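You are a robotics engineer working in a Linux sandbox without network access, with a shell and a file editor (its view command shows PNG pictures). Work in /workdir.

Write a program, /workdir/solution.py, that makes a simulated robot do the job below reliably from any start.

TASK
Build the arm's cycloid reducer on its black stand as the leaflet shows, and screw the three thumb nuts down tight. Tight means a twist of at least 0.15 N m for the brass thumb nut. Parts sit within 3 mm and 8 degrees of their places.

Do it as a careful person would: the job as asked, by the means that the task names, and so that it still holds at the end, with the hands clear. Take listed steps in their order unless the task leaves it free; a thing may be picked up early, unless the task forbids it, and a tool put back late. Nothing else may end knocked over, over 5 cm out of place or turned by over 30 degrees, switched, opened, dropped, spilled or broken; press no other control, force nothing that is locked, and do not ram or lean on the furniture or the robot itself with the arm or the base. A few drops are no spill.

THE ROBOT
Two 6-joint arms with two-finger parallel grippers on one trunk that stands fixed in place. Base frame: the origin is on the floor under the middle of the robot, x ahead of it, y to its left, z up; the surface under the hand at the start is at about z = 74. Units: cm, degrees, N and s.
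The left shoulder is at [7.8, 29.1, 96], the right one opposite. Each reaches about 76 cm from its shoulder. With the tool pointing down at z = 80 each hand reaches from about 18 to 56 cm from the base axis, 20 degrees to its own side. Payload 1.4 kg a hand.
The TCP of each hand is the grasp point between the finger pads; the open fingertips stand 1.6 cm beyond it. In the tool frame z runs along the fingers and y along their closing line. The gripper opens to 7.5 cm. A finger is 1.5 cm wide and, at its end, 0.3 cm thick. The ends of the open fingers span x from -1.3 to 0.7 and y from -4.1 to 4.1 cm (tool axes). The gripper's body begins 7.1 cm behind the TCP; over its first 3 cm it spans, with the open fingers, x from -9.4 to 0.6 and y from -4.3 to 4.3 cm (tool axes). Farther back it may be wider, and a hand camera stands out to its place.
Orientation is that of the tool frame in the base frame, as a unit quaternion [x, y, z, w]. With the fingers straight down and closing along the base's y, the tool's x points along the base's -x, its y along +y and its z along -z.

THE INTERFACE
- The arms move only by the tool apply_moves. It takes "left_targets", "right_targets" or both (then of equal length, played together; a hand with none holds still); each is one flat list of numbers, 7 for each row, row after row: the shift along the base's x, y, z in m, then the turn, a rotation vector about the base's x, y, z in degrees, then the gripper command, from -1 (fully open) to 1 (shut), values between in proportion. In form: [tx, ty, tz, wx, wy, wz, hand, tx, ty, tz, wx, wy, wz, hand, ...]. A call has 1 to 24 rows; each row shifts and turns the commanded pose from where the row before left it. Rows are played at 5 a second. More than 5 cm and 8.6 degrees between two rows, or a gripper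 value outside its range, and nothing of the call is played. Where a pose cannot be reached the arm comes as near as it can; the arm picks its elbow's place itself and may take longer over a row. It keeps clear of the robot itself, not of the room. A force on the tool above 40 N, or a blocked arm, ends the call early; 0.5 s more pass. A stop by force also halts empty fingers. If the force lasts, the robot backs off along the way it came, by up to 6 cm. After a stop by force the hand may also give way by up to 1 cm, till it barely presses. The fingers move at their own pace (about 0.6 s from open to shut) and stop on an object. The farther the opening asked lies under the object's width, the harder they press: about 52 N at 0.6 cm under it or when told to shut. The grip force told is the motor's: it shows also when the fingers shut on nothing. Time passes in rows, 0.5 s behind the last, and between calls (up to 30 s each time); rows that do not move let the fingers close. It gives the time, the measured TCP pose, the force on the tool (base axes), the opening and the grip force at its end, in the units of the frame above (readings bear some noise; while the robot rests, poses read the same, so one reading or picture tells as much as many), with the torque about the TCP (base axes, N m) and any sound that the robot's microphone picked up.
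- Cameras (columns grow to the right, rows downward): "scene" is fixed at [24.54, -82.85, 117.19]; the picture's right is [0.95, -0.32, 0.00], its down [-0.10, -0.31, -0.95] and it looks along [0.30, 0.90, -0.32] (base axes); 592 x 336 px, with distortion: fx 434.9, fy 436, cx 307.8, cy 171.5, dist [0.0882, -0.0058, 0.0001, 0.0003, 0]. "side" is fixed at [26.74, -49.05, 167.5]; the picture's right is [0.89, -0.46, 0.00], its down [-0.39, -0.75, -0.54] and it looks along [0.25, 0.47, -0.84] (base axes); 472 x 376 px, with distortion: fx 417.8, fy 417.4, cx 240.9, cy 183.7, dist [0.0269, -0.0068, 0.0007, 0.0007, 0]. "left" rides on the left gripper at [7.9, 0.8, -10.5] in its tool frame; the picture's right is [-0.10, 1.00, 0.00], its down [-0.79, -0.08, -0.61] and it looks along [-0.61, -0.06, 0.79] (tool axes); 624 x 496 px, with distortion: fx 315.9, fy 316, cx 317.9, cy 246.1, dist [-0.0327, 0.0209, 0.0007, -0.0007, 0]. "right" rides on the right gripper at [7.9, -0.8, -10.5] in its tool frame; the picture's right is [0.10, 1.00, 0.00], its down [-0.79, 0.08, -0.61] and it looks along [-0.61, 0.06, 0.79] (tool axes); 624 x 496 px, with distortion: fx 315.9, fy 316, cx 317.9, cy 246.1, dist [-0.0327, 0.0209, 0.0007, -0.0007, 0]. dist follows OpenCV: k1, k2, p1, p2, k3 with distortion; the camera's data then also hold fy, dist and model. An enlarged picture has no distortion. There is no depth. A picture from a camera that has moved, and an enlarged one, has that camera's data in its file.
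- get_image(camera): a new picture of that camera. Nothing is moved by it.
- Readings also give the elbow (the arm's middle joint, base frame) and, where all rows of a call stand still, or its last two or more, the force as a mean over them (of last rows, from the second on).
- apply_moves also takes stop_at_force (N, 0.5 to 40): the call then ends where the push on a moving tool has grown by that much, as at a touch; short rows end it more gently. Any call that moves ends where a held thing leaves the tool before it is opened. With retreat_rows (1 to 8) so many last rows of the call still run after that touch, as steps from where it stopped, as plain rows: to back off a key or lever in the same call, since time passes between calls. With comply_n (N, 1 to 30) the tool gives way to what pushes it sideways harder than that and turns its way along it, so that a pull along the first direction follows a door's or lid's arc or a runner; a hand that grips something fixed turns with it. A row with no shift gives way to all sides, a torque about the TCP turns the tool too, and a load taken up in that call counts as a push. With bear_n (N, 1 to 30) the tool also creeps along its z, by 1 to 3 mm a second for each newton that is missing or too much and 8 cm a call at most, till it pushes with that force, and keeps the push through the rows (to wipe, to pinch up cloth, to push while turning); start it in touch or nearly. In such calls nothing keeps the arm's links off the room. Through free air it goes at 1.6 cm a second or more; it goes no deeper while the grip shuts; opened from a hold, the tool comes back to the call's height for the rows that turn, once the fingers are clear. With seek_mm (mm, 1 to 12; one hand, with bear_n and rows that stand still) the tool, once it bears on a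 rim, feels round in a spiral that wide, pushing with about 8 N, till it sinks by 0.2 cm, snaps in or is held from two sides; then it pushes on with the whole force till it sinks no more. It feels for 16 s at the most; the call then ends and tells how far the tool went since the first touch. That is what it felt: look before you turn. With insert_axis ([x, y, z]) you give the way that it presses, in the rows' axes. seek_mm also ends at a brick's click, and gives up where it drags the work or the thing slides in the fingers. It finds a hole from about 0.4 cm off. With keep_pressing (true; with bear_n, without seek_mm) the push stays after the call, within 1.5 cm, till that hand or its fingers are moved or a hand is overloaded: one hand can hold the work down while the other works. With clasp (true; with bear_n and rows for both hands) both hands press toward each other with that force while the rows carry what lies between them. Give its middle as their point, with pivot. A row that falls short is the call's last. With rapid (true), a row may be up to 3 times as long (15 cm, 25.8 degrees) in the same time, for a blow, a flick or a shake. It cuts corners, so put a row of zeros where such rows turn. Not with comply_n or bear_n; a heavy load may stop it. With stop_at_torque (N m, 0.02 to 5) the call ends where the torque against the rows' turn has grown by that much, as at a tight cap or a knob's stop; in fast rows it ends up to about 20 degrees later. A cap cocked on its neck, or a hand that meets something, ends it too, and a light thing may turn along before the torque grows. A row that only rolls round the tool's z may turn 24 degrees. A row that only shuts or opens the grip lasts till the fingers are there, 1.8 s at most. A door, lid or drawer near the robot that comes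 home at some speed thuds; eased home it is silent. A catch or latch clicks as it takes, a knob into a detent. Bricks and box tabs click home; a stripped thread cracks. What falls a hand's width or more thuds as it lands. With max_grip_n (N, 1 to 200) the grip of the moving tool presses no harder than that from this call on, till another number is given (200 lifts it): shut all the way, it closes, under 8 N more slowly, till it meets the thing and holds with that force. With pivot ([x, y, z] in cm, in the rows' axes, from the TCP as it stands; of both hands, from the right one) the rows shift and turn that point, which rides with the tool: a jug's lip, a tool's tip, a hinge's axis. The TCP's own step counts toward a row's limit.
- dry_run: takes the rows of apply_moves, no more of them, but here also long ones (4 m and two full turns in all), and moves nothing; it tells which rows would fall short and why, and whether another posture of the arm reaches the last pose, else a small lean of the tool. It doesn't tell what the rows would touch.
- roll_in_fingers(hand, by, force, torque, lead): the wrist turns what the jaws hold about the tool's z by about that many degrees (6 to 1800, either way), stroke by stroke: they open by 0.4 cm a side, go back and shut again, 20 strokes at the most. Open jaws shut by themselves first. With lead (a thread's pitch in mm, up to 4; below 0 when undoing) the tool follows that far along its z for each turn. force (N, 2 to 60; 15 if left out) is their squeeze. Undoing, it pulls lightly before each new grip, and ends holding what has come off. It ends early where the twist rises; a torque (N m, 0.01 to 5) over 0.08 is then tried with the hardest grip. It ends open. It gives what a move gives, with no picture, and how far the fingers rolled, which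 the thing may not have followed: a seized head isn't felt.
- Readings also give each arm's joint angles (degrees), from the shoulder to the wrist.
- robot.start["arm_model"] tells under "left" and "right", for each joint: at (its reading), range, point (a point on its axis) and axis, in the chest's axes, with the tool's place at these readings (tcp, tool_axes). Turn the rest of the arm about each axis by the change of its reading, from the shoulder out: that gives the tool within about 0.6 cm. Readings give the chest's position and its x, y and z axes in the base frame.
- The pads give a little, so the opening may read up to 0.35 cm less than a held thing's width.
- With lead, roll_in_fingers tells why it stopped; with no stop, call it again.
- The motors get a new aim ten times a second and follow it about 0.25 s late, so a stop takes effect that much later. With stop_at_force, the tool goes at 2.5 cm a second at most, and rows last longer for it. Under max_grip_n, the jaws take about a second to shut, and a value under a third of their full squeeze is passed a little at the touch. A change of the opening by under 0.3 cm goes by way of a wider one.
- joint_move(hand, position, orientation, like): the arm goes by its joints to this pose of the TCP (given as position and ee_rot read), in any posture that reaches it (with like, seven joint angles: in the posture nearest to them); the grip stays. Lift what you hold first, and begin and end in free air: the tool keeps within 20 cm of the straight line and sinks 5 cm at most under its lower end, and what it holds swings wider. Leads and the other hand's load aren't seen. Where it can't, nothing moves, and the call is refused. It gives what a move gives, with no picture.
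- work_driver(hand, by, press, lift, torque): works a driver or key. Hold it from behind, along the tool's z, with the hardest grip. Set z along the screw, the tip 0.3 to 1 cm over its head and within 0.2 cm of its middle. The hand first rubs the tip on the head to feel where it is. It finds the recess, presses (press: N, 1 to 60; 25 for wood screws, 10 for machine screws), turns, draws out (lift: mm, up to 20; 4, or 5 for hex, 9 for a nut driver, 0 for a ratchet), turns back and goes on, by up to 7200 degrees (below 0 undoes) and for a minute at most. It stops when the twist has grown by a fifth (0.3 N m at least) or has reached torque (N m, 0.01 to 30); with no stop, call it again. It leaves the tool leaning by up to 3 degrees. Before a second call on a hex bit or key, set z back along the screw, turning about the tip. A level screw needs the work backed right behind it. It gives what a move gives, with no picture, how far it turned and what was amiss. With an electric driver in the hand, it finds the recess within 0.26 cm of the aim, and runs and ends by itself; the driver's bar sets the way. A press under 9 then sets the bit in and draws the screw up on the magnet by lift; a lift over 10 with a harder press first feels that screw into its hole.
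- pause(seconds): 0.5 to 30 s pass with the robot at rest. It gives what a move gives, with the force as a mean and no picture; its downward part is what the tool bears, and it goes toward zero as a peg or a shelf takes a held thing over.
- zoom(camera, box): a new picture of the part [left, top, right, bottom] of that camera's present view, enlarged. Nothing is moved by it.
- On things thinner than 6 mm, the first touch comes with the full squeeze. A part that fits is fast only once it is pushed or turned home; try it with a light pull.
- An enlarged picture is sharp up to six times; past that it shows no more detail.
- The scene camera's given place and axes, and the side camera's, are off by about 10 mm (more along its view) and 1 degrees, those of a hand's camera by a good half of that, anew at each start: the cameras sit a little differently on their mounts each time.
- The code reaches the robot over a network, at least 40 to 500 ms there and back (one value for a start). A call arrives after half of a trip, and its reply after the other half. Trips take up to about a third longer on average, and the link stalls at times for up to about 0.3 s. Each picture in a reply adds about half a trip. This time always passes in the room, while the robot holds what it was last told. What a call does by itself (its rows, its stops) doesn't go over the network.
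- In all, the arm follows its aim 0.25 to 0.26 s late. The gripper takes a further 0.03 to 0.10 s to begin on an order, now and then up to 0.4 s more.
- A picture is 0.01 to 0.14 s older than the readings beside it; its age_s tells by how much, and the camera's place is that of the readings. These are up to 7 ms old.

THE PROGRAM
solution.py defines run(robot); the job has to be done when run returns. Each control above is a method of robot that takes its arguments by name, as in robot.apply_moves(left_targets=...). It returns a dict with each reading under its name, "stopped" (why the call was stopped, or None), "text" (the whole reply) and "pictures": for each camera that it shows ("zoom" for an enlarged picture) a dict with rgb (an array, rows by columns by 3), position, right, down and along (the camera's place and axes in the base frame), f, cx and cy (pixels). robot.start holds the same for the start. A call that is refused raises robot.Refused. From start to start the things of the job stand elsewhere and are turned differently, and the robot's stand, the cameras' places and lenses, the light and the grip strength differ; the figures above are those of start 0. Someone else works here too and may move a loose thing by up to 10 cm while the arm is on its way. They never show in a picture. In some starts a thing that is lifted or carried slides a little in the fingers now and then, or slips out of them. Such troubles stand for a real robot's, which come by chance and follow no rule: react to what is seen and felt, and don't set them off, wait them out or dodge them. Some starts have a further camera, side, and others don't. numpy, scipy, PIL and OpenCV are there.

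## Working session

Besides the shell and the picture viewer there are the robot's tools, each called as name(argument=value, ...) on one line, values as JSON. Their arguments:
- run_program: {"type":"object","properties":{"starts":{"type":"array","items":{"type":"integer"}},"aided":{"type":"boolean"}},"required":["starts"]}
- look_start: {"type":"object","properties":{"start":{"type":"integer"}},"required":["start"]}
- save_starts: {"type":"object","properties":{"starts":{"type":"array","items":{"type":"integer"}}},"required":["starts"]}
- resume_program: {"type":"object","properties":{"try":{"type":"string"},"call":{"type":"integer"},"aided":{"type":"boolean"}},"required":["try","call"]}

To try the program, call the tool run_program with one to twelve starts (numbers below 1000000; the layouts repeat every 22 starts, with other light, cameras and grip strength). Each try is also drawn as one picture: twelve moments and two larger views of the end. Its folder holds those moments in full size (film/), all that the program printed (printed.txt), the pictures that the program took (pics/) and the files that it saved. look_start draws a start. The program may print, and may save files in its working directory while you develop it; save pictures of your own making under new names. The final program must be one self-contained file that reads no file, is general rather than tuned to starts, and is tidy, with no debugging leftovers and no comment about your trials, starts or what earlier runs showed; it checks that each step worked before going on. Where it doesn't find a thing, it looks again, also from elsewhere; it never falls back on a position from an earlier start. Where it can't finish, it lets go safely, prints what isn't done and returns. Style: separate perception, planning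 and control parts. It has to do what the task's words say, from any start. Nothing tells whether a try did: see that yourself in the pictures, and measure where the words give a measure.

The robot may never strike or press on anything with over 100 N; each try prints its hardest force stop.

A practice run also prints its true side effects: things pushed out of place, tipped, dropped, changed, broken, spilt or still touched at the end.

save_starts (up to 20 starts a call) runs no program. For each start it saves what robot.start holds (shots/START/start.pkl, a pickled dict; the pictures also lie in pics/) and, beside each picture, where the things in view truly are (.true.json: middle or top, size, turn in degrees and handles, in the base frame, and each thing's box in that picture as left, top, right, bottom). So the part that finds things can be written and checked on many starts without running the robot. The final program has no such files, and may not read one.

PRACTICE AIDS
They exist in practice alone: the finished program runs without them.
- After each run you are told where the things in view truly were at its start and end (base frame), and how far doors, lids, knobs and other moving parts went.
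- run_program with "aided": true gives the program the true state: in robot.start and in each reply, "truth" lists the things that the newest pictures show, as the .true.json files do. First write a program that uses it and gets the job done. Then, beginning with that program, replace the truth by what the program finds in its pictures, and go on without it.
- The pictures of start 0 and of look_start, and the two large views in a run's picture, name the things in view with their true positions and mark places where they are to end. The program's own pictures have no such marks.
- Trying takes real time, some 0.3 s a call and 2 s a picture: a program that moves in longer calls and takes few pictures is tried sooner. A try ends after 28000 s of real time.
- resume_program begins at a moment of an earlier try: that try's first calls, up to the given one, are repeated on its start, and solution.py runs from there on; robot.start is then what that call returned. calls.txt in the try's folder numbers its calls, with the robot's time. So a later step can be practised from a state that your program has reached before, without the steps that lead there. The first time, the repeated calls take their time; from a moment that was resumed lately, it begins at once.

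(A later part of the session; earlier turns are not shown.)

```bash
cd /workdir; cat src/50_arm.py src/55_scout.py
```

```text
# ======================================================================================
# Control
# ======================================================================================

class Arm:
    """Moves one arm. Its joints are soft and stick, so each command leads the joint by its friction."""

    FRICTION = DEG * np.array([0.28, 0.85, 0.6, 0.53, 0.44, 0.38])
    STIFFNESS = 100 * np.array([80, 80, 80, 20, 10, 10])
    WRIST = np.array([0, 0, 0, 1, 1, 1])

    def __init__(self, robot, hand):
        self.robot, self.hand = robot, hand
        self.model = ArmModel(hand)
        self.kinematics = self.model.kinematics
        self._read(robot.start)
        self.steady()
        self.opening = WIDEST
        self.drift = DEG * np.array([0, 0, 0, 0.15, 0, 0])
        self.load = None
        self.told_mounts = []

    @property
    def tool(self):
        return self.model.tool(self.joints)

    @property
    def held(self):
        """The pose of the part in the fingers."""
        return self.tool @ self.load.frame

    @property
    def holding(self):
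        return self.gap > self.opening + 0.25

    @property
    def fingers(self):
        return finger_shape(max(self.gap, self.load.kind.width) if self.load else self.gap), self.tool

    def _read(self, reply):
        self.told = pose(Rotation.from_quat(reply[self.hand + "_ee_rot"]).as_matrix(), reply[self.hand + "_position"])
        self._match(self.kinematics.from_reading(reply[self.hand + "_joint angles"]), self.told, 0.0005)
        self.gap = reply[self.hand + "_finger_gap"]
        self.force = np.array(reply.get(self.hand + "_mean force", reply[self.hand + "_force"]))  #dev
        self.torque = np.array(reply[self.hand + "_ft_torque"])

    def _match(self, joints, told, doubt):
        """Sharpens coarse joint angles by the tool's pose as the robot tells it."""
        tool = self.kinematics.forward(joints)
        weights = np.repeat([200, 1000], 3)
        miss = weights * np.r_[told[:3, 3] - tool[:3, 3], turn_vector(told @ inverse(tool))]
        jacobian = weights[:, None] * self.kinematics.jacobian(joints, tool[:3, 3])
        self.joints = joints + np.linalg.solve(jacobian.T @ jacobian + np.eye(6) / doubt ** 2, jacobian.T @ miss)

    def _rows(self, commands, openings):
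        """The robot's rows for a list of joint commands, rounded as it rounds them."""
        rows = []
        for joints, opening in zip(commands, openings):
            goal = self.kinematics.forward(np.clip(joints, *self.kinematics.limits.T))
            shift, spin = goal[:3, 3] - self.aim[:3, 3], turn_vector(goal @ inverse(self.aim)) / DEG
            count = int(max(length(shift) / 4.95, length(spin) / 8.5)) + 1
            shift, spin = (shift / count).round(2), (spin / count).round(2)
            self.aim = pose(turn(spin * count * DEG) @ self.aim[:3, :3], self.aim[:3, 3] + shift * count)
            rows += [[*shift / 100, *spin, np.clip(1 - 2 * opening / WIDEST, -1, 1)]] * count
        return np.array(rows)

    def play(self, commands, openings=None):
        openings = np.broadcast_to(self.opening if openings is None else openings, len(commands))
        if not np.isfinite(commands).all():
            raise Setback("a pose is out of reach")
        if self.load and self.load.kind is COVER:
            commands = [joints - self.sag(joints) for joints in commands]
        rows = self._rows(commands, openings)
        for chunk in np.array_split(rows, -(-len(rows) // 24)):
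            reply = self.robot.apply_moves(**{self.hand + "_targets": chunk.ravel().tolist()})
            self.opening = (1 - chunk[-1, 6]) * WIDEST / 2
            self._read(reply)
            trouble = reply["stopped"] or next((key for key in reply if "out of reach" in key), None)
            if trouble:
                note("STOPPED", reply["text"])  #dev
                raise Setback(trouble)

    def steady(self):
        """Commands the present pose outright: rows are relative, and a stop leaves it unknown how far they got."""
        self.aim, self.aim_known = self.told, True
        try:
            self._read(self.robot.joint_move(hand=self.hand, position=self.aim[:3, 3].tolist(),
                                             orientation=Rotation.from_matrix(self.aim[:3, :3]).as_quat().tolist()))
        except self.robot.Refused:
            self.aim_known = False

    def led(self, path):
        """The commands under which the joints follow a path in spite of their friction."""
        lead, commands = np.zeros(6), []
        for before, after in zip([self.joints, *path], path):
            lead = np.clip(lead + (after - before) / (0.06 * DEG), -1, 1)
            commands.append(after + lead * self.FRICTION)
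        return np.array(commands)

    def glide(self, legs, opening=None, pace=1.0):
        """Follows legs of joint angles; the fingers take the new opening once they are on their way."""
        if not all(np.isfinite(leg).all() for leg in legs):
            raise Setback("a pose is out of reach")
        path, ends = [self.joints], []
        for leg in legs:
            path += list(paced(self.kinematics, np.vstack([path[-1], leg]), pace))
            ends.append(len(path) - 1)
        path += path[-1:] * int(min(np.ptp(stretch(path)), stretch(path[-1]), 12))
        openings = np.full(len(path), self.opening if opening is None else opening)
        openings[:ends[0] + 1 if len(legs) > 1 else 0] = self.opening
        self.play(self.led(path[1:] + path[-1:]), openings)
        miss = path[-1] - self.joints  #dev
        note("  glide", self.hand, len(path), "miss", miss / DEG, self.tool[:3, 3] - self.model.tool(path[-1])[:3, 3], "F", self.force)  #dev
        if self.aim_known and np.abs(self.joints - path[-1]).max() > 7 * DEG:
            raise Setback("the arm did not follow")

    def move(self, tool, pace=0.5):
        """Goes straight to a pose nearby."""
        start = self.tool
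        self.glide([np.array([self.model.joints(between(start, tool, share)) for share in (0.25, 0.5, 0.75, 1)])],
                   pace=pace)

    def reach(self, tool):
        """Goes straight to a pose nearby, and again while it is off; tells whether it got there."""
        for ease in (1, 1, 1, 1.6, 2):
            miss = tool[:3, 3] - self.tool[:3, 3]
            if abs(miss[2] + 0.05) > 0.12 * ease or length(miss) > 0.25 * ease:
                self.move(shifted(tool, 0.1 * EZ * (miss[2] < -1)))
        return length(tool[:3, 3] - self.tool[:3, 3]) < 0.6

    def sweep(self, tools):
        self.glide([np.array([self.model.joints(tool) for tool in tools])], pace=1.25)

    def travel(self, obstacles, tool, opening=None):
        """Goes over the obstacles to a pose in free air."""
        goal = self.model.joints(tool)
        if self.kinematics.room(goal) < 0:
            raise Setback("a pose is out of reach")
        points = np.vstack([hand_points(gap, self.model.mount)[0] for gap in (self.gap, opening or self.gap)])
        if self.load:
            points = np.vstack([points, carry(self.load.frame, self.load.kind.shape.points[::3])])
        self.glide(route(self.model, obstacles, self.joints, goal, points, 2.6 if self.load else 1.8), opening)
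        if not self.aim_known:
            self.steady()

    def wiggle(self, point, shift, yaw):
        """Shifts and turns a point of the hand by a little with the wrist, which a fading shake frees of friction."""
        jacobian = self.model.jacobian(self.joints, point)[:, 3:]
        effect = np.vstack([self.landing(point) @ jacobian[:3], jacobian[5]])
        goal = self.joints + np.r_[0, 0, 0, np.linalg.solve(effect, [*shift, yaw])]
        shakes = np.r_[np.linspace(2, 0.8, 5) * (-1) ** np.arange(5), 0]
        change = goal - self.joints  #dev
        self.play(goal - self.drift + np.outer(shakes, self.WRIST * self.FRICTION))
        self.drift += 0.35 * self.WRIST * (self.joints - goal).clip(-0.3 * DEG, 0.3 * DEG)
        note("  wiggle", change[3:] / DEG, "miss", (goal - self.joints) / DEG, "drift", self.drift / DEG)  #dev

    def landing(self, point):
        """The matrix that takes a point's offset from a target to where it lands when the shoulder sinks."""
        way = self.model.jacobian(self.joints, point)[:3, 1]
        return np.c_[np.eye(2), -way[:2] / way[2]]

    def sink(self, point, depth):
        """Lowers a point of the hand with the shoulder alone, so that the other joints stay put."""
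        angle = -depth / self.model.jacobian(self.joints, point)[2, 1]
        angles = np.linspace(0.7 * self.FRICTION[1], 1.05 * self.FRICTION[1] + angle, 4)
        self.play(self.joints + np.outer(angles, np.eye(6)[1]))

    def strain(self, joints, point, force):
        """How far the commands must lie beyond the joints for a point of the hand to press down."""
        return -force * self.model.jacobian(joints, point)[2] / self.STIFFNESS

    def sag(self, joints):
        """How far the joints give under the cover, the only part heavy enough to matter."""
        return self.strain(joints, carry(self.model.tool(joints), self.load.centre), 1.3) * (1, 1, 1, 2.4, 1, 1)

    def press(self, point, tool, force):
        """Goes straight to a pose and presses down with that force on what the hand meets there."""
        start = self.tool
        shares = np.r_[np.linspace(0, 1, int(length((tool - start)[:3, 3]) / 0.6) + 3)[1:], 1]
        path = np.array([self.model.joints(between(start, tool, share)) for share in shares])
        commands = self.led(path) + np.outer(shares ** 4, self.strain(self.joints, point, force))
        self.play(commands)
        note("  press", force, "miss", self.tool[:3, 3] - tool[:3, 3], "F", self.force, "lag", (commands[-1] - self.joints) / DEG)  #dev

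    def drag(self, tool, force):
        """Goes slowly and straight to a pose while the fingertips press down with that force."""
        start = self.tool
        waypoints = [self.model.joints(between(start, tool, share)) for share in np.linspace(0.1, 1, 8)]
        if not np.isfinite(waypoints).all():
            raise Setback("a pose is out of reach")
        path = paced(self.kinematics, np.array([self.joints] + waypoints), 0.15)
        strains = [self.strain(joints, carry(self.model.tool(joints), FINGERTIP[0]), force) for joints in path]
        self.play(self.led(path) + strains)

    def jiggle(self, point, force, radius, twist=0.0):
        """Eases off, then presses down while the wrist circles and twists, so that a caught part works itself in."""
        phases = np.arange(15) * 2 * np.pi / 4.6
        swell = np.sin(np.linspace(0.2, np.pi, len(phases))) ** 0.7
        jacobian = self.model.jacobian(self.joints, point)
        effect = np.vstack([jacobian[:2, 3:], jacobian[5, 3:]])
        wishes = np.c_[radius * np.cos(phases), radius * np.sin(phases), twist * np.sin(phases / 2)]
        changes = np.c_[np.zeros((len(phases), 3)), np.linalg.solve(effect, wishes.T * swell).T]
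        lead = np.clip(changes / (0.05 * DEG), -1, 1) * self.FRICTION
        push = np.eye(6)[1] * self.FRICTION + self.strain(self.joints, point, force)
        start = self.tool  #dev
        self.play(self.joints + changes + lead + np.outer(np.minimum(np.arange(len(phases)) / 3, 1), push))
        note("  jiggle", force, radius, "went", self.tool[:3, 3] - start[:3, 3], "F", self.force)  #dev

    def grip(self, opening):
        self.play([self.joints] * 3, opening)

    def picture(self, centre, zoom):
        """An enlarged part of the hand camera's view."""
        half = LENS[2] / (2 * np.clip(zoom, 1, 6))
        centre = np.clip(centre, half, LENS[2] - half)
        picture = self.robot.zoom(camera=self.hand, box=np.r_[centre - half, centre + half].tolist())["pictures"]["zoom"]
        axes = Rotation.from_matrix(np.c_[picture["right"], picture["down"], picture["along"]]).as_matrix()
        told, nominal = pose(axes, picture["position"]), self.kinematics.mount
        self.told_mounts.append(difference(self.kinematics.forward(self.joints) @ nominal, told))
        self._match(self.joints, told @ inverse(nudged(nominal, np.median(self.told_mounts, 0))), 0.003)
        return picture

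    def look(self, points, margin=0.0):
        """A view that holds the points and a margin round them."""
        local = carry(inverse(self.model.camera(self.joints)), np.atleast_2d(points))
        pixels = np.vstack([(local[:, :2] + side * margin) / local[:, 2:] for side in (-1, 1)]) * LENS[0] + LENS[1]
        low, high = pixels.min(0).clip(0, LENS[2]), pixels.max(0).clip(0, LENS[2])
        picture = self.picture((low + high) / 2, (LENS[2] / np.maximum(high - low, 1)).min())
        return View(picture, self.model.camera(self.joints))


class Scout:
    """Takes the hand cameras to where they see the stand and the parts, and keeps the scene up to date."""

    CALIBRATION_VIEWS = ((24, 10, 0, 0), (20, 25, 45, 0), (34, 0, 45, 20), (22, 5, 15, -35), (36, 15, -15, 0),
                         (17, 30, 0, 0), (22, 5, -15, 35), (20, 25, -45, 0))  # distance, tilt, swing, roll

    def __init__(self, arms, scene):
        self.arms, self.scene = arms, scene
        self.working, self.calibrated, self.greys = set(HANDS), [], {}
        self.sought = None  # the kind that is being searched for

    def park(self, hand):
        arm = self.arms[hand]
        bearing = arm.kinematics.side * 55 * DEG
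        place = arm.kinematics.base + 32 * toward(bearing) + 3 * EZ
        arm.travel(Obstacles(self.scene), pose(hand_axes(bearing, 12 * DEG), place), WIDEST)
        self.working.discard(hand)

    def call(self, hand):
        """The arm of that side, once the other is out of its way."""
        for other in self.working - {hand}:
            self.park(other)
        self.working.add(hand)
        return self.arms[hand]

    def outlook(self, target, distance, hands=None, **wishes):
        """The cost, the hand and its pose for the handiest view of a target."""
        obstacles, options = Obstacles(self.scene), []
        for hand, farther in itertools.product(hands or self.calibrated, (1, 1.25, 1.6, 2.2, 3)):
            cost, tool = viewpoint(self.arms[hand].model, obstacles, target, farther * distance, **wishes)
            options.append((cost + 3 * (hand not in self.working) + 8 * (farther - 1), hand, tool))
        return min(options, key=lambda option: option[0])

    def face(self, target, distance, bound=np.inf, **wishes):
        """Turns the camera of the handiest arm on a target and gives that arm, unless the cost exceeds the bound."""
        cost, hand, tool = self.outlook(target, distance, **wishes)
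        note("face", hand, cost, target)  #dev
        if cost > bound:
            return None
        arm = self.call(hand)
        arm.travel(Obstacles(self.scene), tool)
        return arm

    def stand_places(self, hand):
        """Places where the stand may be, the likeliest first."""
        if self.scene.stand is not None:
            yield self.scene.stand[:3, 3]
< truncated lines 279-292 >
...finds it; notes the tone that steel has to it."""
        for place in self.stand_places(hand):
            arm = self.face(place, 32, hands=[hand], tilt=10 * DEG)
            view = arm.look(place, 13)
            fit = recognise_stand(view, stand_shape(), place, [arm.fingers])
            keep(view, "spot", ("stand", fit.frame))  #dev
            if fit.support > 0.42:
                self.greys[hand] = grey_by_pins(view, fit.frame)
                return fit.frame
        return None

    def calibrate(self):
        """Finds the stand, and learns from views of it how far the arms are from their readings."""
        sightings = []
        for hand in HANDS + HANDS:
            arm = self.arms[hand]
            frame, mounted = None if hand in self.calibrated else self.spot_stand(hand), False
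            if frame is None:
                continue
            self.calibrated.append(hand)
            seen = inverse(arm.model.camera(arm.joints)) @ frame
            sightings.append((arm.model, arm.joints, seen))
            greys = [self.greys[hand]]
            for index, (distance, tilt, swing, roll) in enumerate(self.CALIBRATION_VIEWS):
                mounted = mounted or arm.model.fit_mount(arm.picture(np.array([312, 270]), 1.6), arm.gap)
                if index in (0, 2):
                    frame = self.scene.stand = calibrate(sightings, frame)
                self.face(frame[:3, 3], distance, hands=[hand], tilt=tilt * DEG, swing=swing * DEG, roll=roll * DEG)
                view = arm.look(carry(frame, box_corners((-7, -7, 0), (7, 7, 1))))
                fit = locate(view, stand_shape(), at_depths(view, frame, np.arange(-2, 2.1, 0.5)),
                             3 * view.focus / distance, leeway(1, 0.05, 0.05), [arm.fingers], shrink=3, keep=3)
                note("sighting", hand, fit.support, fit.count, difference(frame, fit.frame))  #dev
                keep(view, "sighting", ("stand", fit.frame))  #dev
                if fit.support > 0.42:
                    sightings.append((arm.model, arm.joints, inverse(view.camera) @ fit.frame))
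                    greys.append(grey_by_pins(view, fit.frame))
            self.greys[hand] = np.median(greys, 0)
            self.scene.stand = calibrate(sightings, frame)

    def scan(self, centre, distance=34, **wishes):
        """Notes the parts around a point of the table."""
        arm, scene = self.face(centre, distance, bound=12, **wishes), self.scene
        if arm is None:
            return
        view = arm.look(centre, 0.37 * distance)
        patch = Patch(view, centre, [arm.fingers] + scene.fixtures(), self.greys[arm.hand])
        parts = [part for part in patch.parts_with(self.sought) if not scene.over_stand(part)]
        note("scan", centre, [(p.kind.name, p.foot, p.support, p.lying) for p in parts])  #dev
        keep(patch.view, "scan", ("centre", upright(centre)), *[(p.kind.name, p.frame) for p in parts])  #dev
        scene.take_in(patch, parts)

    def survey(self, kinds, **wishes):
        """Scans the table outward from the stand until all parts of these kinds are found."""
        scene, places = self.scene, self.scene.chart.points(TABLE)
        reach = np.min([length((places - arm.kinematics.base)[..., :2]) for arm in self.arms.values()], 0)
        field = (reach < 76) & (length(places - scene.stand[:3, 3]) < 52) & ~scene.barred
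        field &= Obstacles(scene).clearance(places, ground=False) > 2
        self.scan_behind_stand(kinds)
        for _ in range(30):
            wanted = field & ~scene.searched & ~(scene.beyond & scene.seen)
            share = scene.chart.share(wanted, 0, 11) * wanted
            if not any(scene.missing(kind) > 0 for kind in kinds) or share.max() < 0.015:
                break
            score = share * np.exp(-(length(places - scene.stand[:3, 3]) / 26) ** 2 - (reach / 75) ** 6)
            for hand in self.working:
                score *= np.where(places[..., 1] * self.arms[hand].kinematics.side > -10, 1, 0.3)
            centre = places[lowest(-score)]
            field &= length(places - centre) > 9
            try:
                self.scan(centre, **wishes)
            except Setback:
                scene.barred |= length(places - centre) < 9
                raise

    def scan_behind_stand(self, kinds):
        """Looks down behind the stand, with the wrist rolled so that the camera stands far out."""
        scene, middle = self.scene, np.r_[self.scene.stand[:2, 3], TABLE]
        for hand in sorted(self.calibrated, key=lambda hand: length(middle - self.arms[hand].kinematics.base)):
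            kinematics = self.arms[hand].kinematics
            places = middle + 13 * toward(heading(middle - kinematics.base) + np.array([0, -0.4, 0.4]))
            if any(scene.missing(kind) > 0 for kind in kinds) and not scene.searched[scene.chart.cells(places)].all():
                self.scan(places[0], 30, hands=[hand], tilt=20 * DEG, roll=90 * DEG * kinematics.side)

    def scan_outskirts(self):
        """Looks round the parts at the edge of what is known, where the hand will need room."""
        scene = self.scene
        for part in list(scene.loose):
            near = length(scene.chart.places - part.foot[:2]) < part.kind.radius + 6
            if (scene.beyond & ~scene.seen)[near].mean() > 0.1:
                self.scan(np.r_[part.foot[:2], TABLE])

    def scan_stand(self, kind):
        """Looks for a part that has fallen on the stand."""
        scene, distance = self.scene, 30
        alike = [part.centre for part in scene.fitted if part.kind.colour == kind.colour and kind not in LEANS]
        for swing in np.array([-45, 45]) * DEG:
            arm = self.face(scene.stand[:3, 3], distance, swing=swing)
            view = arm.look(scene.stand[:3, 3], 11)
            stand = sight_stand(view, scene.assembly(), scene.stand, [arm.fingers]).frame
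            taken = view.project(carry(stand, np.reshape(alike, (-1, 3))))
            for level in (0, DISC.height, THREAD_END):
                patch = Patch(view, carry(stand, level * EZ), [arm.fingers], self.greys[arm.hand], reach=12)
                found = [part for part in patch.parts_with(kind) if part.kind is kind
                         and (length(taken - view.project(part.centre)) > view.focus / distance).all()]
                note("strays", level, [(p.foot, p.support, p.lying) for p in found])  #dev
                keep(view, "strays", *[(p.kind.name, p.frame) for p in found])  #dev
                strays = [Part(kind, scene.stand @ inverse(stand) @ part.frame, part.support) for part in found]
                scene.loose = distinct(scene.loose + [part for part in strays if scene.over_stand(part)])

    def is_in(self, seat):
        """Whether a part is seen to have entered a seat, from both sides."""
        for swing in np.array([-45, 45]) * DEG:
            arm = self.face(carry(self.scene.stand, seat.frame[:3, 3]), 24, tilt=15 * DEG, swing=swing)
            try:
                height, _ = self.sight_fitted(arm, Part(seat.kind, seat.frame), seat.height, seat.entry + 0.2)
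            except Setback:
                return False
            if height > seat.entry - 0.4:
                return False
        return True

    def find(self, kind):
        """The loose parts of a kind; where it knows of none, it looks for them again, also from elsewhere."""
        scene = self.scene
        for wishes in ({}, {"tilt": 20 * DEG, "swing": 45 * DEG}, {"tilt": 20 * DEG, "swing": -45 * DEG}):
            self.sought = kind
            self.survey([kind], **wishes)
            self.sought = None
            if scene.missing(kind) > 0:
                self.scan_stand(kind)
            if scene.spare(kind):
                return scene.spare(kind)
            scene.forget(scene.stand[:3, 3], np.inf)
        raise Setback("the " + kind.name + " was not found")

    def shaft_yaw(self):
        """How the flat of the motor's shaft is turned on the stand."""
        shaft, stand, views = shaft_shape(), self.scene.stand, []
        for swing in np.array([-55, 55]) * DEG:
            arm = self.face(stand[:3, 3], 19, tilt=15 * DEG, swing=swing)
            view = arm.look(stand[:3, 3], 5)
            seen = sight_stand(view, stand_shape(), stand, [arm.fingers]).frame
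            views.append((arm.look(carry(seen, EZ), 1), seen))
        options = [inverse(seen) @ refine(view, shaft, guess, leeway(0.01, 0, 10 * DEG)).frame
                   for view, seen in views for guess in best_turns(view, shaft, seen, 2 * np.pi, keep=3)]
        fits = [[refine(view, shaft, seen @ turned, leeway(0.01, 0, DEG), reaches=(3,)) for view, seen in views]
                for turned in options]
        best = max(fits, key=lambda pair: sum(fit.support for fit in pair))
        note("shaft", [(heading(o[:, 0]) / DEG, [f.support for f in p]) for o, p in zip(options, fits)])  #dev
        for (view, _), fit in zip(views, best): keep(view, "shaft", ("shaft", fit.frame))  #dev
        return heading(sum((inverse(seen) @ fit.frame)[:, 0] for (_, seen), fit in zip(views, best)))

    def inspect(self, arm, part):
        """Measures a loose part from close by; forgets it if it is not there."""
        kind, others = part.kind, [arm.fingers] + self.scene.around(part)
        view = arm.look(part.centre, min(kind.size / 2 + 1.3, 6.5))
        if part.lying:
            fit = fit_leaning(view, kind, part.centre, 1.2, others, [lean(part.frame) / DEG])
        else:
            fit = fit_part(view, kind, part.frame, 1.3, others, (5 if part.aslant else 1) * DEG, depth=1.5)
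        if kind in LEANS and fit.support < 0.55:
            other = fit_leaning(view, kind, part.centre, 1.5, others, LEANS[kind])
            fit = other if other.support > max(fit.support, 0.43) + 0.12 else fit
        note("inspect", kind.name, fit.support, fit.count, Part(kind, fit.frame).foot, fit.frame[:2, 2] / DEG)  #dev
        keep(view, "inspect", (kind.name, fit.frame))  #dev
        if fit.support < (0.35 if kind is COVER else 0.42):
            self.scene.lose(part, 14)
            raise Setback("the " + kind.name + " is not where it was")
        part.frame, part.support = fit.frame, 1.0
        if not self.scene.over_stand(part):
            level = TABLE + TRAY_HEIGHT * (part.foot[2] > TABLE + TRAY_HEIGHT / 2)
            part.frame = shifted(part.frame, EZ * (level - part.foot[2]))
        return Part(kind, fit.frame)

    def inspect_load(self, arm):
        """Measures how the held part sits in the fingers."""
        kind = arm.load.kind
        view = arm.look(carry(arm.tool, arm.load.centre), min(kind.size / 2 + 0.5, 7))
        fit = fit_held(view, Part(kind, arm.held), arm.fingers)
        note("load", kind.name, fit.support, fit.count, (inverse(arm.tool) @ fit.frame)[:3, 3] - arm.load.frame[:3, 3], turn_vector(inverse(arm.tool) @ fit.frame @ inverse(arm.load.frame)) / DEG)  #dev
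        keep(view, "load", (kind.name, fit.frame), ("fingers%f" % max(arm.gap, kind.width), arm.tool))  #dev
        if fit.support < 0.35:
            raise Setback("the " + kind.name + " does not sit well in the fingers")
        arm.load.frame = inverse(arm.tool) @ shifted(fit.frame, BLOOM * (fit.frame[:3, 3] - view.eye))

    def sight_seat(self, arm, seat):
        """Measures the held part and the stand in one picture; gives the stand's pose."""
        kind, assembly, stand = seat.kind, self.scene.assembly(), self.scene.stand
        points = [carry(arm.tool, arm.load.centre), *carry(stand, [seat.frame[:3, 3], EZ])]
        view = arm.look(points, np.clip(kind.radius + 1, 3, 6))
        stand = sight_stand(view, assembly, stand, [arm.fingers, (kind.shape, arm.held)])
        fit = locate(view, kind.shape, [arm.held], 12, leeway(0.2, DEG, DEG * bool(kind.fold)),
                     [arm.fingers, (assembly, stand.frame)], keep=1)
        note("  sight", stand.support, stand.count, difference(self.scene.stand, stand.frame), "held", fit.support, view.camera[:3, :3].T @ (fit.frame - arm.held)[:3, 3], view.camera[:3, :3].T @ turn_vector(fit.frame @ inverse(arm.held)) / DEG)  #dev
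        keep(view, "seat", ("stand", stand.frame), (kind.name, fit.frame), *[(p.kind.name, stand.frame @ p.frame) for p in self.scene.fitted[-1:]])  #dev
        if length(np.cross(fit.frame[:3, 3] - arm.held[:3, 3], unit(arm.held[:3, 3] - view.eye))) > 0.04 or fit.support < 0.3:
            self.inspect_load(arm)
        if stand.support < 0.3:
            raise Setback("the stand is not seen well")
        if not kind.fold:
            arm.load.frame = arm.load.frame @ upright((0, 0, 0), -heading((inverse(stand.frame) @ arm.held)[:, 0]))
        return stand.frame

    def sight_fitted(self, arm, part, low, high):
        """Finds a part that was let go at its place, between two heights; gives its height and the stand's pose."""
        scene, kind, assembly = self.scene, part.kind, self.scene.assembly(part)
        view = arm.look(carry(scene.stand, [part.foot + EZ * kind.height, part.foot, EZ]), np.clip(kind.radius + 1, 3, 6))
        stand = sight_stand(view, assembly, scene.stand, [arm.fingers, (kind.shape, scene.stand @ part.frame)]).frame
        others = [arm.fingers, (assembly, stand)]
        guesses = [stand @ shifted(part.frame, EZ * (height - part.foot[2])) for height in np.arange(low, high, 0.15)]
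        fit = locate(view, kind.core, guesses, 10, leeway(0.15, DEG, 5 * DEG * (kind is DISC)), others, keep=3)
        eye, foot = carry(inverse(stand), [view.eye, fit.frame[:3, 3]])
        sight = foot - eye
        foot += sight * (BLOOM if kind in GEAR else (part.foot - foot)[:2] @ sight[:2] / (sight[:2] @ sight[:2]))
        note("fitted", kind.name, fit.support, fit.count, foot - part.foot, foot - eye - sight, (inverse(stand) @ fit.frame)[:2, 2] / DEG)  #dev
        keep(view, "fitted", ("stand", stand), (kind.name, fit.frame))  #dev
        if fit.support < 0.42 or length((foot - part.foot)[:2]) > 0.4:
            raise Setback("the " + kind.name + " is not seen at its place")
        if kind is ROLLER or kind in (CAM, DISC) and foot[2] < low + 0.6:
            self.measure_gear(view, CAM if kind is CAM else DISC, stand, others)
        return foot[2], stand

    def measure_gear(self, view, kind, stand, others):
        """Notes how the cam or the disc is turned."""
        scene = self.scene
        fit = fit_part(view, kind, stand @ upright(scene.eccentric, scene.disc_yaw), 0.3, others, 0, 0)
        yaw = heading((inverse(stand) @ fit.frame)[:, 0])
        note("gear", kind.name, fit.support, (inverse(stand) @ fit.frame)[:3, 3], "cam", heading(scene.eccentric) / DEG, "yaw", yaw / DEG, "mesh", wrap(yaw - np.pi + heading(scene.eccentric) / 7, 2 * np.pi / 7) / DEG)  #dev
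        if fit.support > 0.4 and kind is DISC:
            scene.set_gear(heading(scene.eccentric), yaw)
        elif fit.support > 0.4 and abs(wrap(yaw - heading(scene.eccentric))) < 25 * DEG:
            scene.set_gear(yaw)
```

```bash
cd /workdir; cat src/00_head.py src/25_things.py; cat hooks.py devrun.py sol_whole.py nv.sh
```

```text
"""Assembles the cycloid reducer on its stand and tightens the three thumb nuts.

The file has five parts: geometry, models of the things, perception, planning and control;
the job itself comes last. Lengths are in cm, angles in radians, poses are 4 x 4 matrices.
"""
import copy
import itertools

import cv2
import numpy as np
from scipy.optimize import least_squares
from scipy.spatial import ConvexHull
from scipy.spatial.transform import Rotation

cv2.setNumThreads(1)


class Setback(Exception):
    """A step did not work; another attempt may."""


TABLE = 74.0
PLATE_HEIGHT = 6.2
TRAY_HEIGHT = 1.0
BEAM = np.array([[-8, -43.2, 80.3], [16.5, 43.2, 86.1]])  # the bar that carries the arms
TRUNK = np.array([[-20, -36, 86], [14, 36, 140]])
ECCENTRICITY = 0.2
PINS = 3.4 * toward(np.arange(8) * np.pi / 4)
STUDS = 6.2 * toward(np.arange(3) * 2 * np.pi / 3)
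PIN_TOP, SHAFT_TOP, SPIGOT_TOP, STUD_TOP = 1.2, 0.98, 2.3, 4.0
THREAD_START, THREAD_END, PITCH = 3.3, 2.7, 0.1  # heights of a nut's underside, and its way per turn


def stand_shape():
    """Origin: the middle of the plate's top. The x axis points at the stud that faces an edge."""
    shape = Shape(0.15)
    for at in PINS:
        shape.ring(0.3, 1.066, at, -1, 14).ring(0.183, 1.21, at, 0, 10).ring(0.3, 0, at, 1, 10)
        shape.wall(0.3, 0.1, 0.9, at, 3).tube(0, 0.3, 0, 1.066, at).tube(0, 0.183, 0, 1.21, at)
    for at in STUDS:
        shape.wall(0.3, 2.7, 3.7, at, 6).ring(0.2, 4.01, at, 0, 10).ring(0.3, 2.72, at, 0, 12)
        shape.tube(0, 0.3, 0, 3.89, at)
    shape.ring(0.255, 2.2, outside=-1, count=14).ring(0.155, SPIGOT_TOP, count=10)
    shape.tube(0, 0.255, 0, 2.2).tube(0, 0.155, 0, SPIGOT_TOP)
    for outward in toward(np.arange(4) * np.pi / 2):
        along = np.cross(EZ, outward)
        corner, middle = 6.6 * (outward + along), 7.786 * outward - 0.135 * EZ
        shape.ring(0.449, 0.016, corner, -1, 20).ring(0.197, 0.016, corner, 1, 12)
        shape.line(middle - 7 * along, middle + 7 * along, outward, 25)
    return shape.block(box_corners([-7.7, -7.7, -0.8], [7.7, 7.7, -0.1]))


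def shaft_shape():
    """The motor's shaft; its flat faces -x."""
    arc = toward(np.linspace(-2.2, 2.2, 24))
    shape = Shape(0.03).curve(0.39 * arc + SHAFT_TOP * EZ, np.cross(EZ, arc), -arc)
    shape.line([-0.27, -0.28, SHAFT_TOP], [-0.27, 0.28, SHAFT_TOP], EX, 24)
    return shape.tube(0, 0.255, 0, 2.25)


def sleeve(radius, bore, height, chamfer, countersink):
    shape = Shape(max(0.08, radius / 12))
    shape.tube(bore, radius, chamfer, height - max(chamfer, countersink))
    shape.tube(bore + countersink, radius - chamfer, 0, height).wall(radius, 0.15, height - 0.15, count=10)
    shape.ring(radius, height - chamfer).ring(radius - chamfer, height).ring(radius, chamfer)
    return shape.ring(bore + countersink, height).ring(bore, height - countersink)


def bearing_shape(radius, bore, height, seal):
    shape = sleeve(radius, bore, height, 0.082, 0.094)
    return shape.ring(seal[0], height + 0.006, outside=-1).ring(seal[1], height + 0.006, outside=1)


def cam_shapes():
    core = Shape(0.08).ring(0.85, 1).ring(0.85, 0).wall(0.85, 0.1, 0.9).tube(0, 0.85, 0, 0.9).tube(0.7, 0.85, 0, 1)
    hole, flat = (-ECCENTRICITY, 0), -ECCENTRICITY - 0.283
    marks = Shape(0.07).ring(0.48, 1, hole).ring(0.417, 0.937, hole)
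    return core, marks.line([flat, -0.27, 0.96], [flat, 0.27, 0.96], count=14)


def disc_shape():
    angles = (np.arange(140) + 0.5) * 2 * np.pi / 140
    outward = unit(3.4 * toward(angles) + 8 * ECCENTRICITY * toward(8 * angles))
    outline = 3.4 * toward(angles) + ECCENTRICITY * toward(8 * angles) - 0.63 * outward
    shape = Shape(0.14).curve(outline + EZ, np.cross(EZ, outward)).curve(outline, np.cross(EZ, outward))
    shape.ring(1.323, 0.95).ring(1.374, 1).tube(1.323, 2.56, 0, 0.93)
    for lobe in toward(np.arange(7) * 2 * np.pi / 7):
        shape.ring(0.437, 0.95, 2.004 * lobe).ring(0.489, 1, 2.004 * lobe).tube(0, 0.85, 0, 0.93, 2.11 * lobe)
    return shape


def flange_shapes():
    core = Shape(0.14).ring(2.4, 0.735).ring(2.4, 1.135).ring(1.252, 4.177).ring(1.129, 4.3)
    core.ring(0.394, 4.3, outside=1, count=40).wall(1.252, 2.6, 4.0)
    core.tube(0, 2.4, 0.735, 1.135).tube(0, 1.252, 1.1, 4.177).tube(0, 1.129, 1.1, 4.3)
    marks = Shape()
    for at in 2.0 * toward(np.arange(7) * 2 * np.pi / 7):
        marks.wall(0.2, 0.08, 0.65, at, 6).ring(0.2, 0.06, at).tube(0, 0.2, 0.06, 0.735, at)
    return core, marks


def cover_shapes():
    core = Shape(0.17).ring(2.6, 0.8).ring(2.6, 2.05).ring(1.37, 2.05).wall(2.6, 0.9, 2.0).tube(1.37, 2.6, 0.8, 2.05)
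    marks, corners = Shape(0.2), []
    for stud, following in zip(STUDS, np.roll(STUDS, -1, 0)):
        arc, outward = toward(heading(stud) + np.linspace(-1, 1, 9) * np.pi / 3), 1.09 * unit(stud + following)
        for level in (0 * EZ, 0.8 * EZ):
            marks.line(stud + outward + level, following + outward + level)
            marks.curve(stud + 1.09 * arc + level, np.cross(EZ, arc))
            corners.extend(stud + 1.09 * arc[::2] + level)
        marks.ring(0.47, 0.8, stud)
        for share in (0.2, 0.55, 0.8, 1):
            marks.tube(0, 4.15 - 3.1 * share, 0, 0.8, share * stud)
    return core, marks.block(corners)


def nut_shape():
    shape = Shape(0.1).ring(1.147, 1.4).ring(1.166, 0.35).wall(1.183, 0.47, 1.23).ring(0.79, 0)
    shape.ring(0.407, 1.4, count=30).ring(0.33, 1.285, count=30)
    return shape.tube(0.33, 1.166, 0.35, 1.285).tube(0.407, 1.147, 0.35, 1.4).tube(0.33, 0.79, 0, 0.35)


class Kind:
    """A sort of part. Its frame lies in the middle of its underside.

    shapes: the round core, and the marks that tell how it is turned. fold: the order of its symmetry,
    0 if it is round. grip: the width between the fingers and the height of their tips. face: the
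    colour of its top, and the radii between which that colour lies.
    """

    def __init__(self, name, count, radius, height, shapes, fold, grip, face):
        self.name, self.count, self.radius, self.height, self.fold = name, count, radius, height, fold
        self.width, self.grip_height = grip
        self.colour, *self.face = face
        core, marks = shapes if isinstance(shapes, tuple) else (shapes, None)
        self.core = core
        self.shape = Shape().add(core).add(marks or Shape())
        self.marks = marks and marks.add(core, edges=False)
        self.size = np.hypot(2 * radius, height)


CAM = Kind("eccentric cam", 1, 0.85, 1.0, cam_shapes(), 1, (1.7, 0.2), ("warm", 0.5, 0.85))
SMALL_BEARING = Kind("small red bearing", 1, 1.3, 1.0, bearing_shape(1.3, 0.867, 1.004, (1.027, 1.167)),
                     0, (2.6, 0.2), ("warm", 1.027, 1.167))
DISC = Kind("lobed disc", 1, 2.97, 1.0, disc_shape(), 7, (5.75, 0.2), ("warm", 1.33, 2.6))
ROLLER = Kind("bronze roller", 8, 0.6, 1.8, sleeve(0.6, 0.318, 1.805, 0.112, 0.07),
              0, (1.2, 0.85), ("warm", 0.33, 0.6))
FLANGE = Kind("output flange", 1, 2.4, 4.3, flange_shapes(), 7, (2.5, 2.2), ("white", 0.394, 1.2))
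LARGE_BEARING = Kind("large black bearing", 1, 2.1, 1.1, bearing_shape(2.1, 1.271, 1.107, (1.576, 1.847)),
                     0, (4.2, 0.25), ("dark", 1.576, 1.847))
SPACER = Kind("white spacer", 3, 0.8, 1.9, sleeve(0.8, 0.327, 1.905, 0.054, 0.087),
              0, (1.6, 0.5), ("white", 0.33, 0.8))
COVER = Kind("cover", 1, 7.3, 2.1, cover_shapes(), 3, (5.2, 1.0), ("blue", 1.37, 2.6))
NUT = Kind("brass thumb nut", 3, 1.2, 1.4, nut_shape(), 0, (2.4, 0.35), ("warm", 0.36, 1.16))
KINDS = (CAM, SMALL_BEARING, DISC, ROLLER, FLANGE, LARGE_BEARING, SPACER, COVER, NUT)
GEAR = (CAM, SMALL_BEARING, DISC)
LEANS = {DISC: (12, 24, 36), LARGE_BEARING: (12, 24, 36), COVER: (12, 24, 36),
         FLANGE: (12, 24, 36, 96, 110)}  # degrees by which the wide parts may lean after a fall

WIDEST = 7.5
PINCH = np.array([0, 0, 1.0])
FINGERTIP = np.array([[0.65, 0, 1.6], [-0.63, 0, 1.6]])
FINGER_SECTIONS = np.array([[1.6, -0.63, 0.3], [-1.15, -3.0, 0.78], [-5.0, -7.2, 2.36]])  # z, back x, thickness
HAND_BULK = np.array([(-4.4, 0, z, 3.5) for z in np.arange(-21, -10, 1.5)]  # balls: middle, and radius with berth
                     + [(x, y, -8.6, 2.0) for x in np.linspace(-7.9, -0.9, 4) for y in np.linspace(-2.8, 2.8, 4)])
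LENS = 315.9, np.array([317.9, 246.1]), np.array([624, 496])


def finger_shape(gap):
    """Both fingers in the tool's frame."""
    shape = Shape()
    corners = np.array([[0.65, 0.011, 1.6], [-0.627, 0, 1.59], [-2.632, 0.029, -0.8], [-4.234, 0.176, -2.4],
                        [0.596, 0.18, 1.502], [0.547, 0.27, 1.6], [0.538, 0.759, -1.147], [0.524, 2.356, -5.0]])
    sections = [box_corners([back, 0, z], [0.68, thickness, z]) for z, back, thickness in FINGER_SECTIONS]
    for side in (1, -1):
        def placed(points):
            return (points + EY * gap / 2) * [1, side, 1]

        front, back, waist, root, tip, *outer = placed(corners)
        shape.line(front, back, -side * EY, 12).line(back, waist, -side * EY, 20).line(waist, root, -side * EY, 12)
        shape.line(tip - 0.06 * EY, tip + 0.06 * EY, EZ, 6)
        shape.line(*outer[:2], side * EY, 24).line(*outer[1:], side * EY, 30)
        shape.block(placed(np.vstack(sections[:2]))).block(placed(np.vstack(sections[1:])))
    return shape.block(box_corners([-9.4, -5.5, -12], [0.6, 5.5, -5]))


def hand_points(gap, mount):
    """Points on the hand's skin in the tool's frame, and the berth that each of them needs."""
    points = []
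    for z in (1.6, 1.2, 0.7, 0.1, -0.5, -1.15, -2.0, -3.0, -4.0, -5.0, -6.6):
        back, thickness = (np.interp(-z, -FINGER_SECTIONS[:, 0], FINGER_SECTIONS[:, k]) for k in (1, 2))
        across = np.linspace(back, 0.68, 3 if z > 1 else 5)
        section = [(x, thickness) for x in across] + [(back, 0), (0.68, 0)]
        points += [(x, side * (gap / 2 + y), z, 0.15 + 0.05 * (1.6 - z)) for x, y in section for side in (1, -1)]
    body = itertools.product((-9.4, -4.4, 0.6), np.linspace(-4.3, 4.3, 5), (-7, -8.8))
    wrist = [[-4.4, 0, z] + 3 * outward for z in (-12, -15.5, -19) for outward in toward(np.arange(6) * np.pi / 3)]
    camera = carry(mount, list(itertools.product((-1.2, 1.2), (-0.3, 1.2), (-2.7, -1.5, -0.3))))
    points += [(*point, 0.6) for point in (*body, *wrist, *camera)]
    points += [(*point, 1.0) for point in np.linspace([7.5, mount[1, 3], -12.2], [-0.5, 0, -12.3], 9)]
    return np.array(points)[:, :3], np.array(points)[:, 3]




# ---- development hooks
import os as _os, time as _time, pickle as _pickle
np.set_printoptions(precision=3, suppress=True, linewidth=200)
DEV = {"log": None, "robot": None, "views": 0, "t0": _time.time()}
def _fmt(v):
    if isinstance(v, (float, np.floating)): return "%.3f" % v
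    if isinstance(v, (list, tuple)): return "[" + " ".join(map(_fmt, v)) + "]"
    if isinstance(v, np.ndarray): return "(" + " ".join(("%.3f" % x).rstrip("0").rstrip(".") for x in v.ravel()) + ")"
    return str(v)
def note(*values):
    r = DEV["robot"]
    line = ("c%d p%d t%d " % (r.n, r.pics, r.time) if r else "") + " ".join(map(_fmt, values))
    print(line, file=DEV["log"], flush=True)
def keep(view, label, *items):
    """items: (name, frame)"""
    if DEV["log"]:
        with open("fits.pkl", "ab") as f:
            _pickle.dump((DEV["robot"].pics, label, view.focus, view.centre, view.camera, items), f)
def checkpoint(job):
    if DEV["log"]:
        with open("state_%d.pkl" % DEV["robot"].n, "wb") as f:
            _pickle.dump(DEV["freeze"](job), f)
        note("checkpoint")
"""development driver: logging robot, checkpoints"""
import os; os.environ['OPENBLAS_NUM_THREADS']='1'
import sys, time, pickle, io, traceback, shutil, glob
import lib, numpy as np
class Rec:
    def __init__(s,robot,n=0):
        s._r=robot; s.start=robot.start; s.Refused=robot.Refused; s._f=open('log.pkl','wb'); s.n=n; s.pics=0; s.time=robot.start.get('time',0)
        s._log('start',{},robot.start,0)
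    def _log(s,name,kw,r,dt):
        r=dict(r); r['pictures']={c:{k:v for k,v in p.items() if k!='rgb'} for c,p in r.get('pictures',{}).items()}
        pickle.dump((name,kw,r,dt),s._f); s._f.flush()
    def __getattr__(s,name):
        f=getattr(s._r,name)
        def g(**kw):
            if s.__dict__.get('limit') and time.time()>s.limit: raise SystemExit('time limit')
            t=time.time()
            try: r=f(**kw)
            except s.Refused as e: lib.note('REFUSED',name,e); raise
            s.n+=1; s.time=r.get('time',s.time); s._log(name,kw,r,time.time()-t)
            if r.get('pictures'): s.pics+=1
            for l in r.get('text','').split('\n'):
                if any(w in l for w in ('sound','heard','thud','crack','click')): lib.note('SOUND',l)
            return r
        return g
class P(pickle.Pickler):
    def persistent_id(s,o):
        if isinstance(o,Rec): return 'robot'
        if isinstance(o,lib.Kind): return o.name
def freeze(job):
    b=io.BytesIO(); P(b).dump(job); return b.getvalue()
def thaw(path,robot=None):
    class U(pickle.Unpickler):
        def persistent_load(s,p): return robot if p=='robot' else {k.name:k for k in lib.KINDS}[p]
    return U(io.BytesIO(pickle.load(open(path,'rb')))).load()
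def start_number(): return int(os.getcwd().split('start')[-1].split('_')[0])
def begin(robot,resume=None,limit=None):
    """resume: (run folder prefix, call)"""
    robot=Rec(robot,resume[1] if resume else 0); robot.limit=limit and time.time()+limit
    lib.DEV.update(log=open('notes.txt','w'),robot=robot,freeze=freeze); shutil.copy('/workdir/lib.py','lib_used.txt')
    if resume: return thaw(glob.glob('/workdir/runs/%s*/state_%d.pkl'%resume)[0],robot)
    return lib.Job(robot)
def guarded(f):
    t=time.time()
    try: f()
    except BaseException as e:
        lib.note('EXC',traceback.format_exc()); print('EXC',repr(e)[:200])
    lib.note('real',time.time()-t,'cpu',time.process_time(),'MB',__import__('resource').getrusage(0).ru_maxrss//1024)
def whole(robot,resume=None,limit=5000,before=None,until=None):
    job=begin(robot,resume,limit)
    def f():
        if before: before(job)
        if until:
            while not until(job): job.persist(job.fit_next); lib.checkpoint(job)
            return
        try: job.work(); print('DONE')
        except lib.Setback: print('NOT DONE',job.undone())
        job.persist(job.withdraw)
    guarded(f)
import sys; sys.path.insert(0,'/workdir')
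from devrun import *
def run(robot): whole(robot,limit=7000)
#!/bin/bash
# nv.sh run pattern [width]
grep -E "$2" $(ls -d /workdir/runs/$1 /workdir/runs/$1_* 2>/dev/null | head -1)/notes.txt | cut -d' ' -f2- | sed -E 's/([0-9]\.[0-9][0-9])[0-9]/\1/g; s/-?0\.00\b/0/g; s/\b0\././g; s/  +/ /g' | cut -c1-${3:-150}
```

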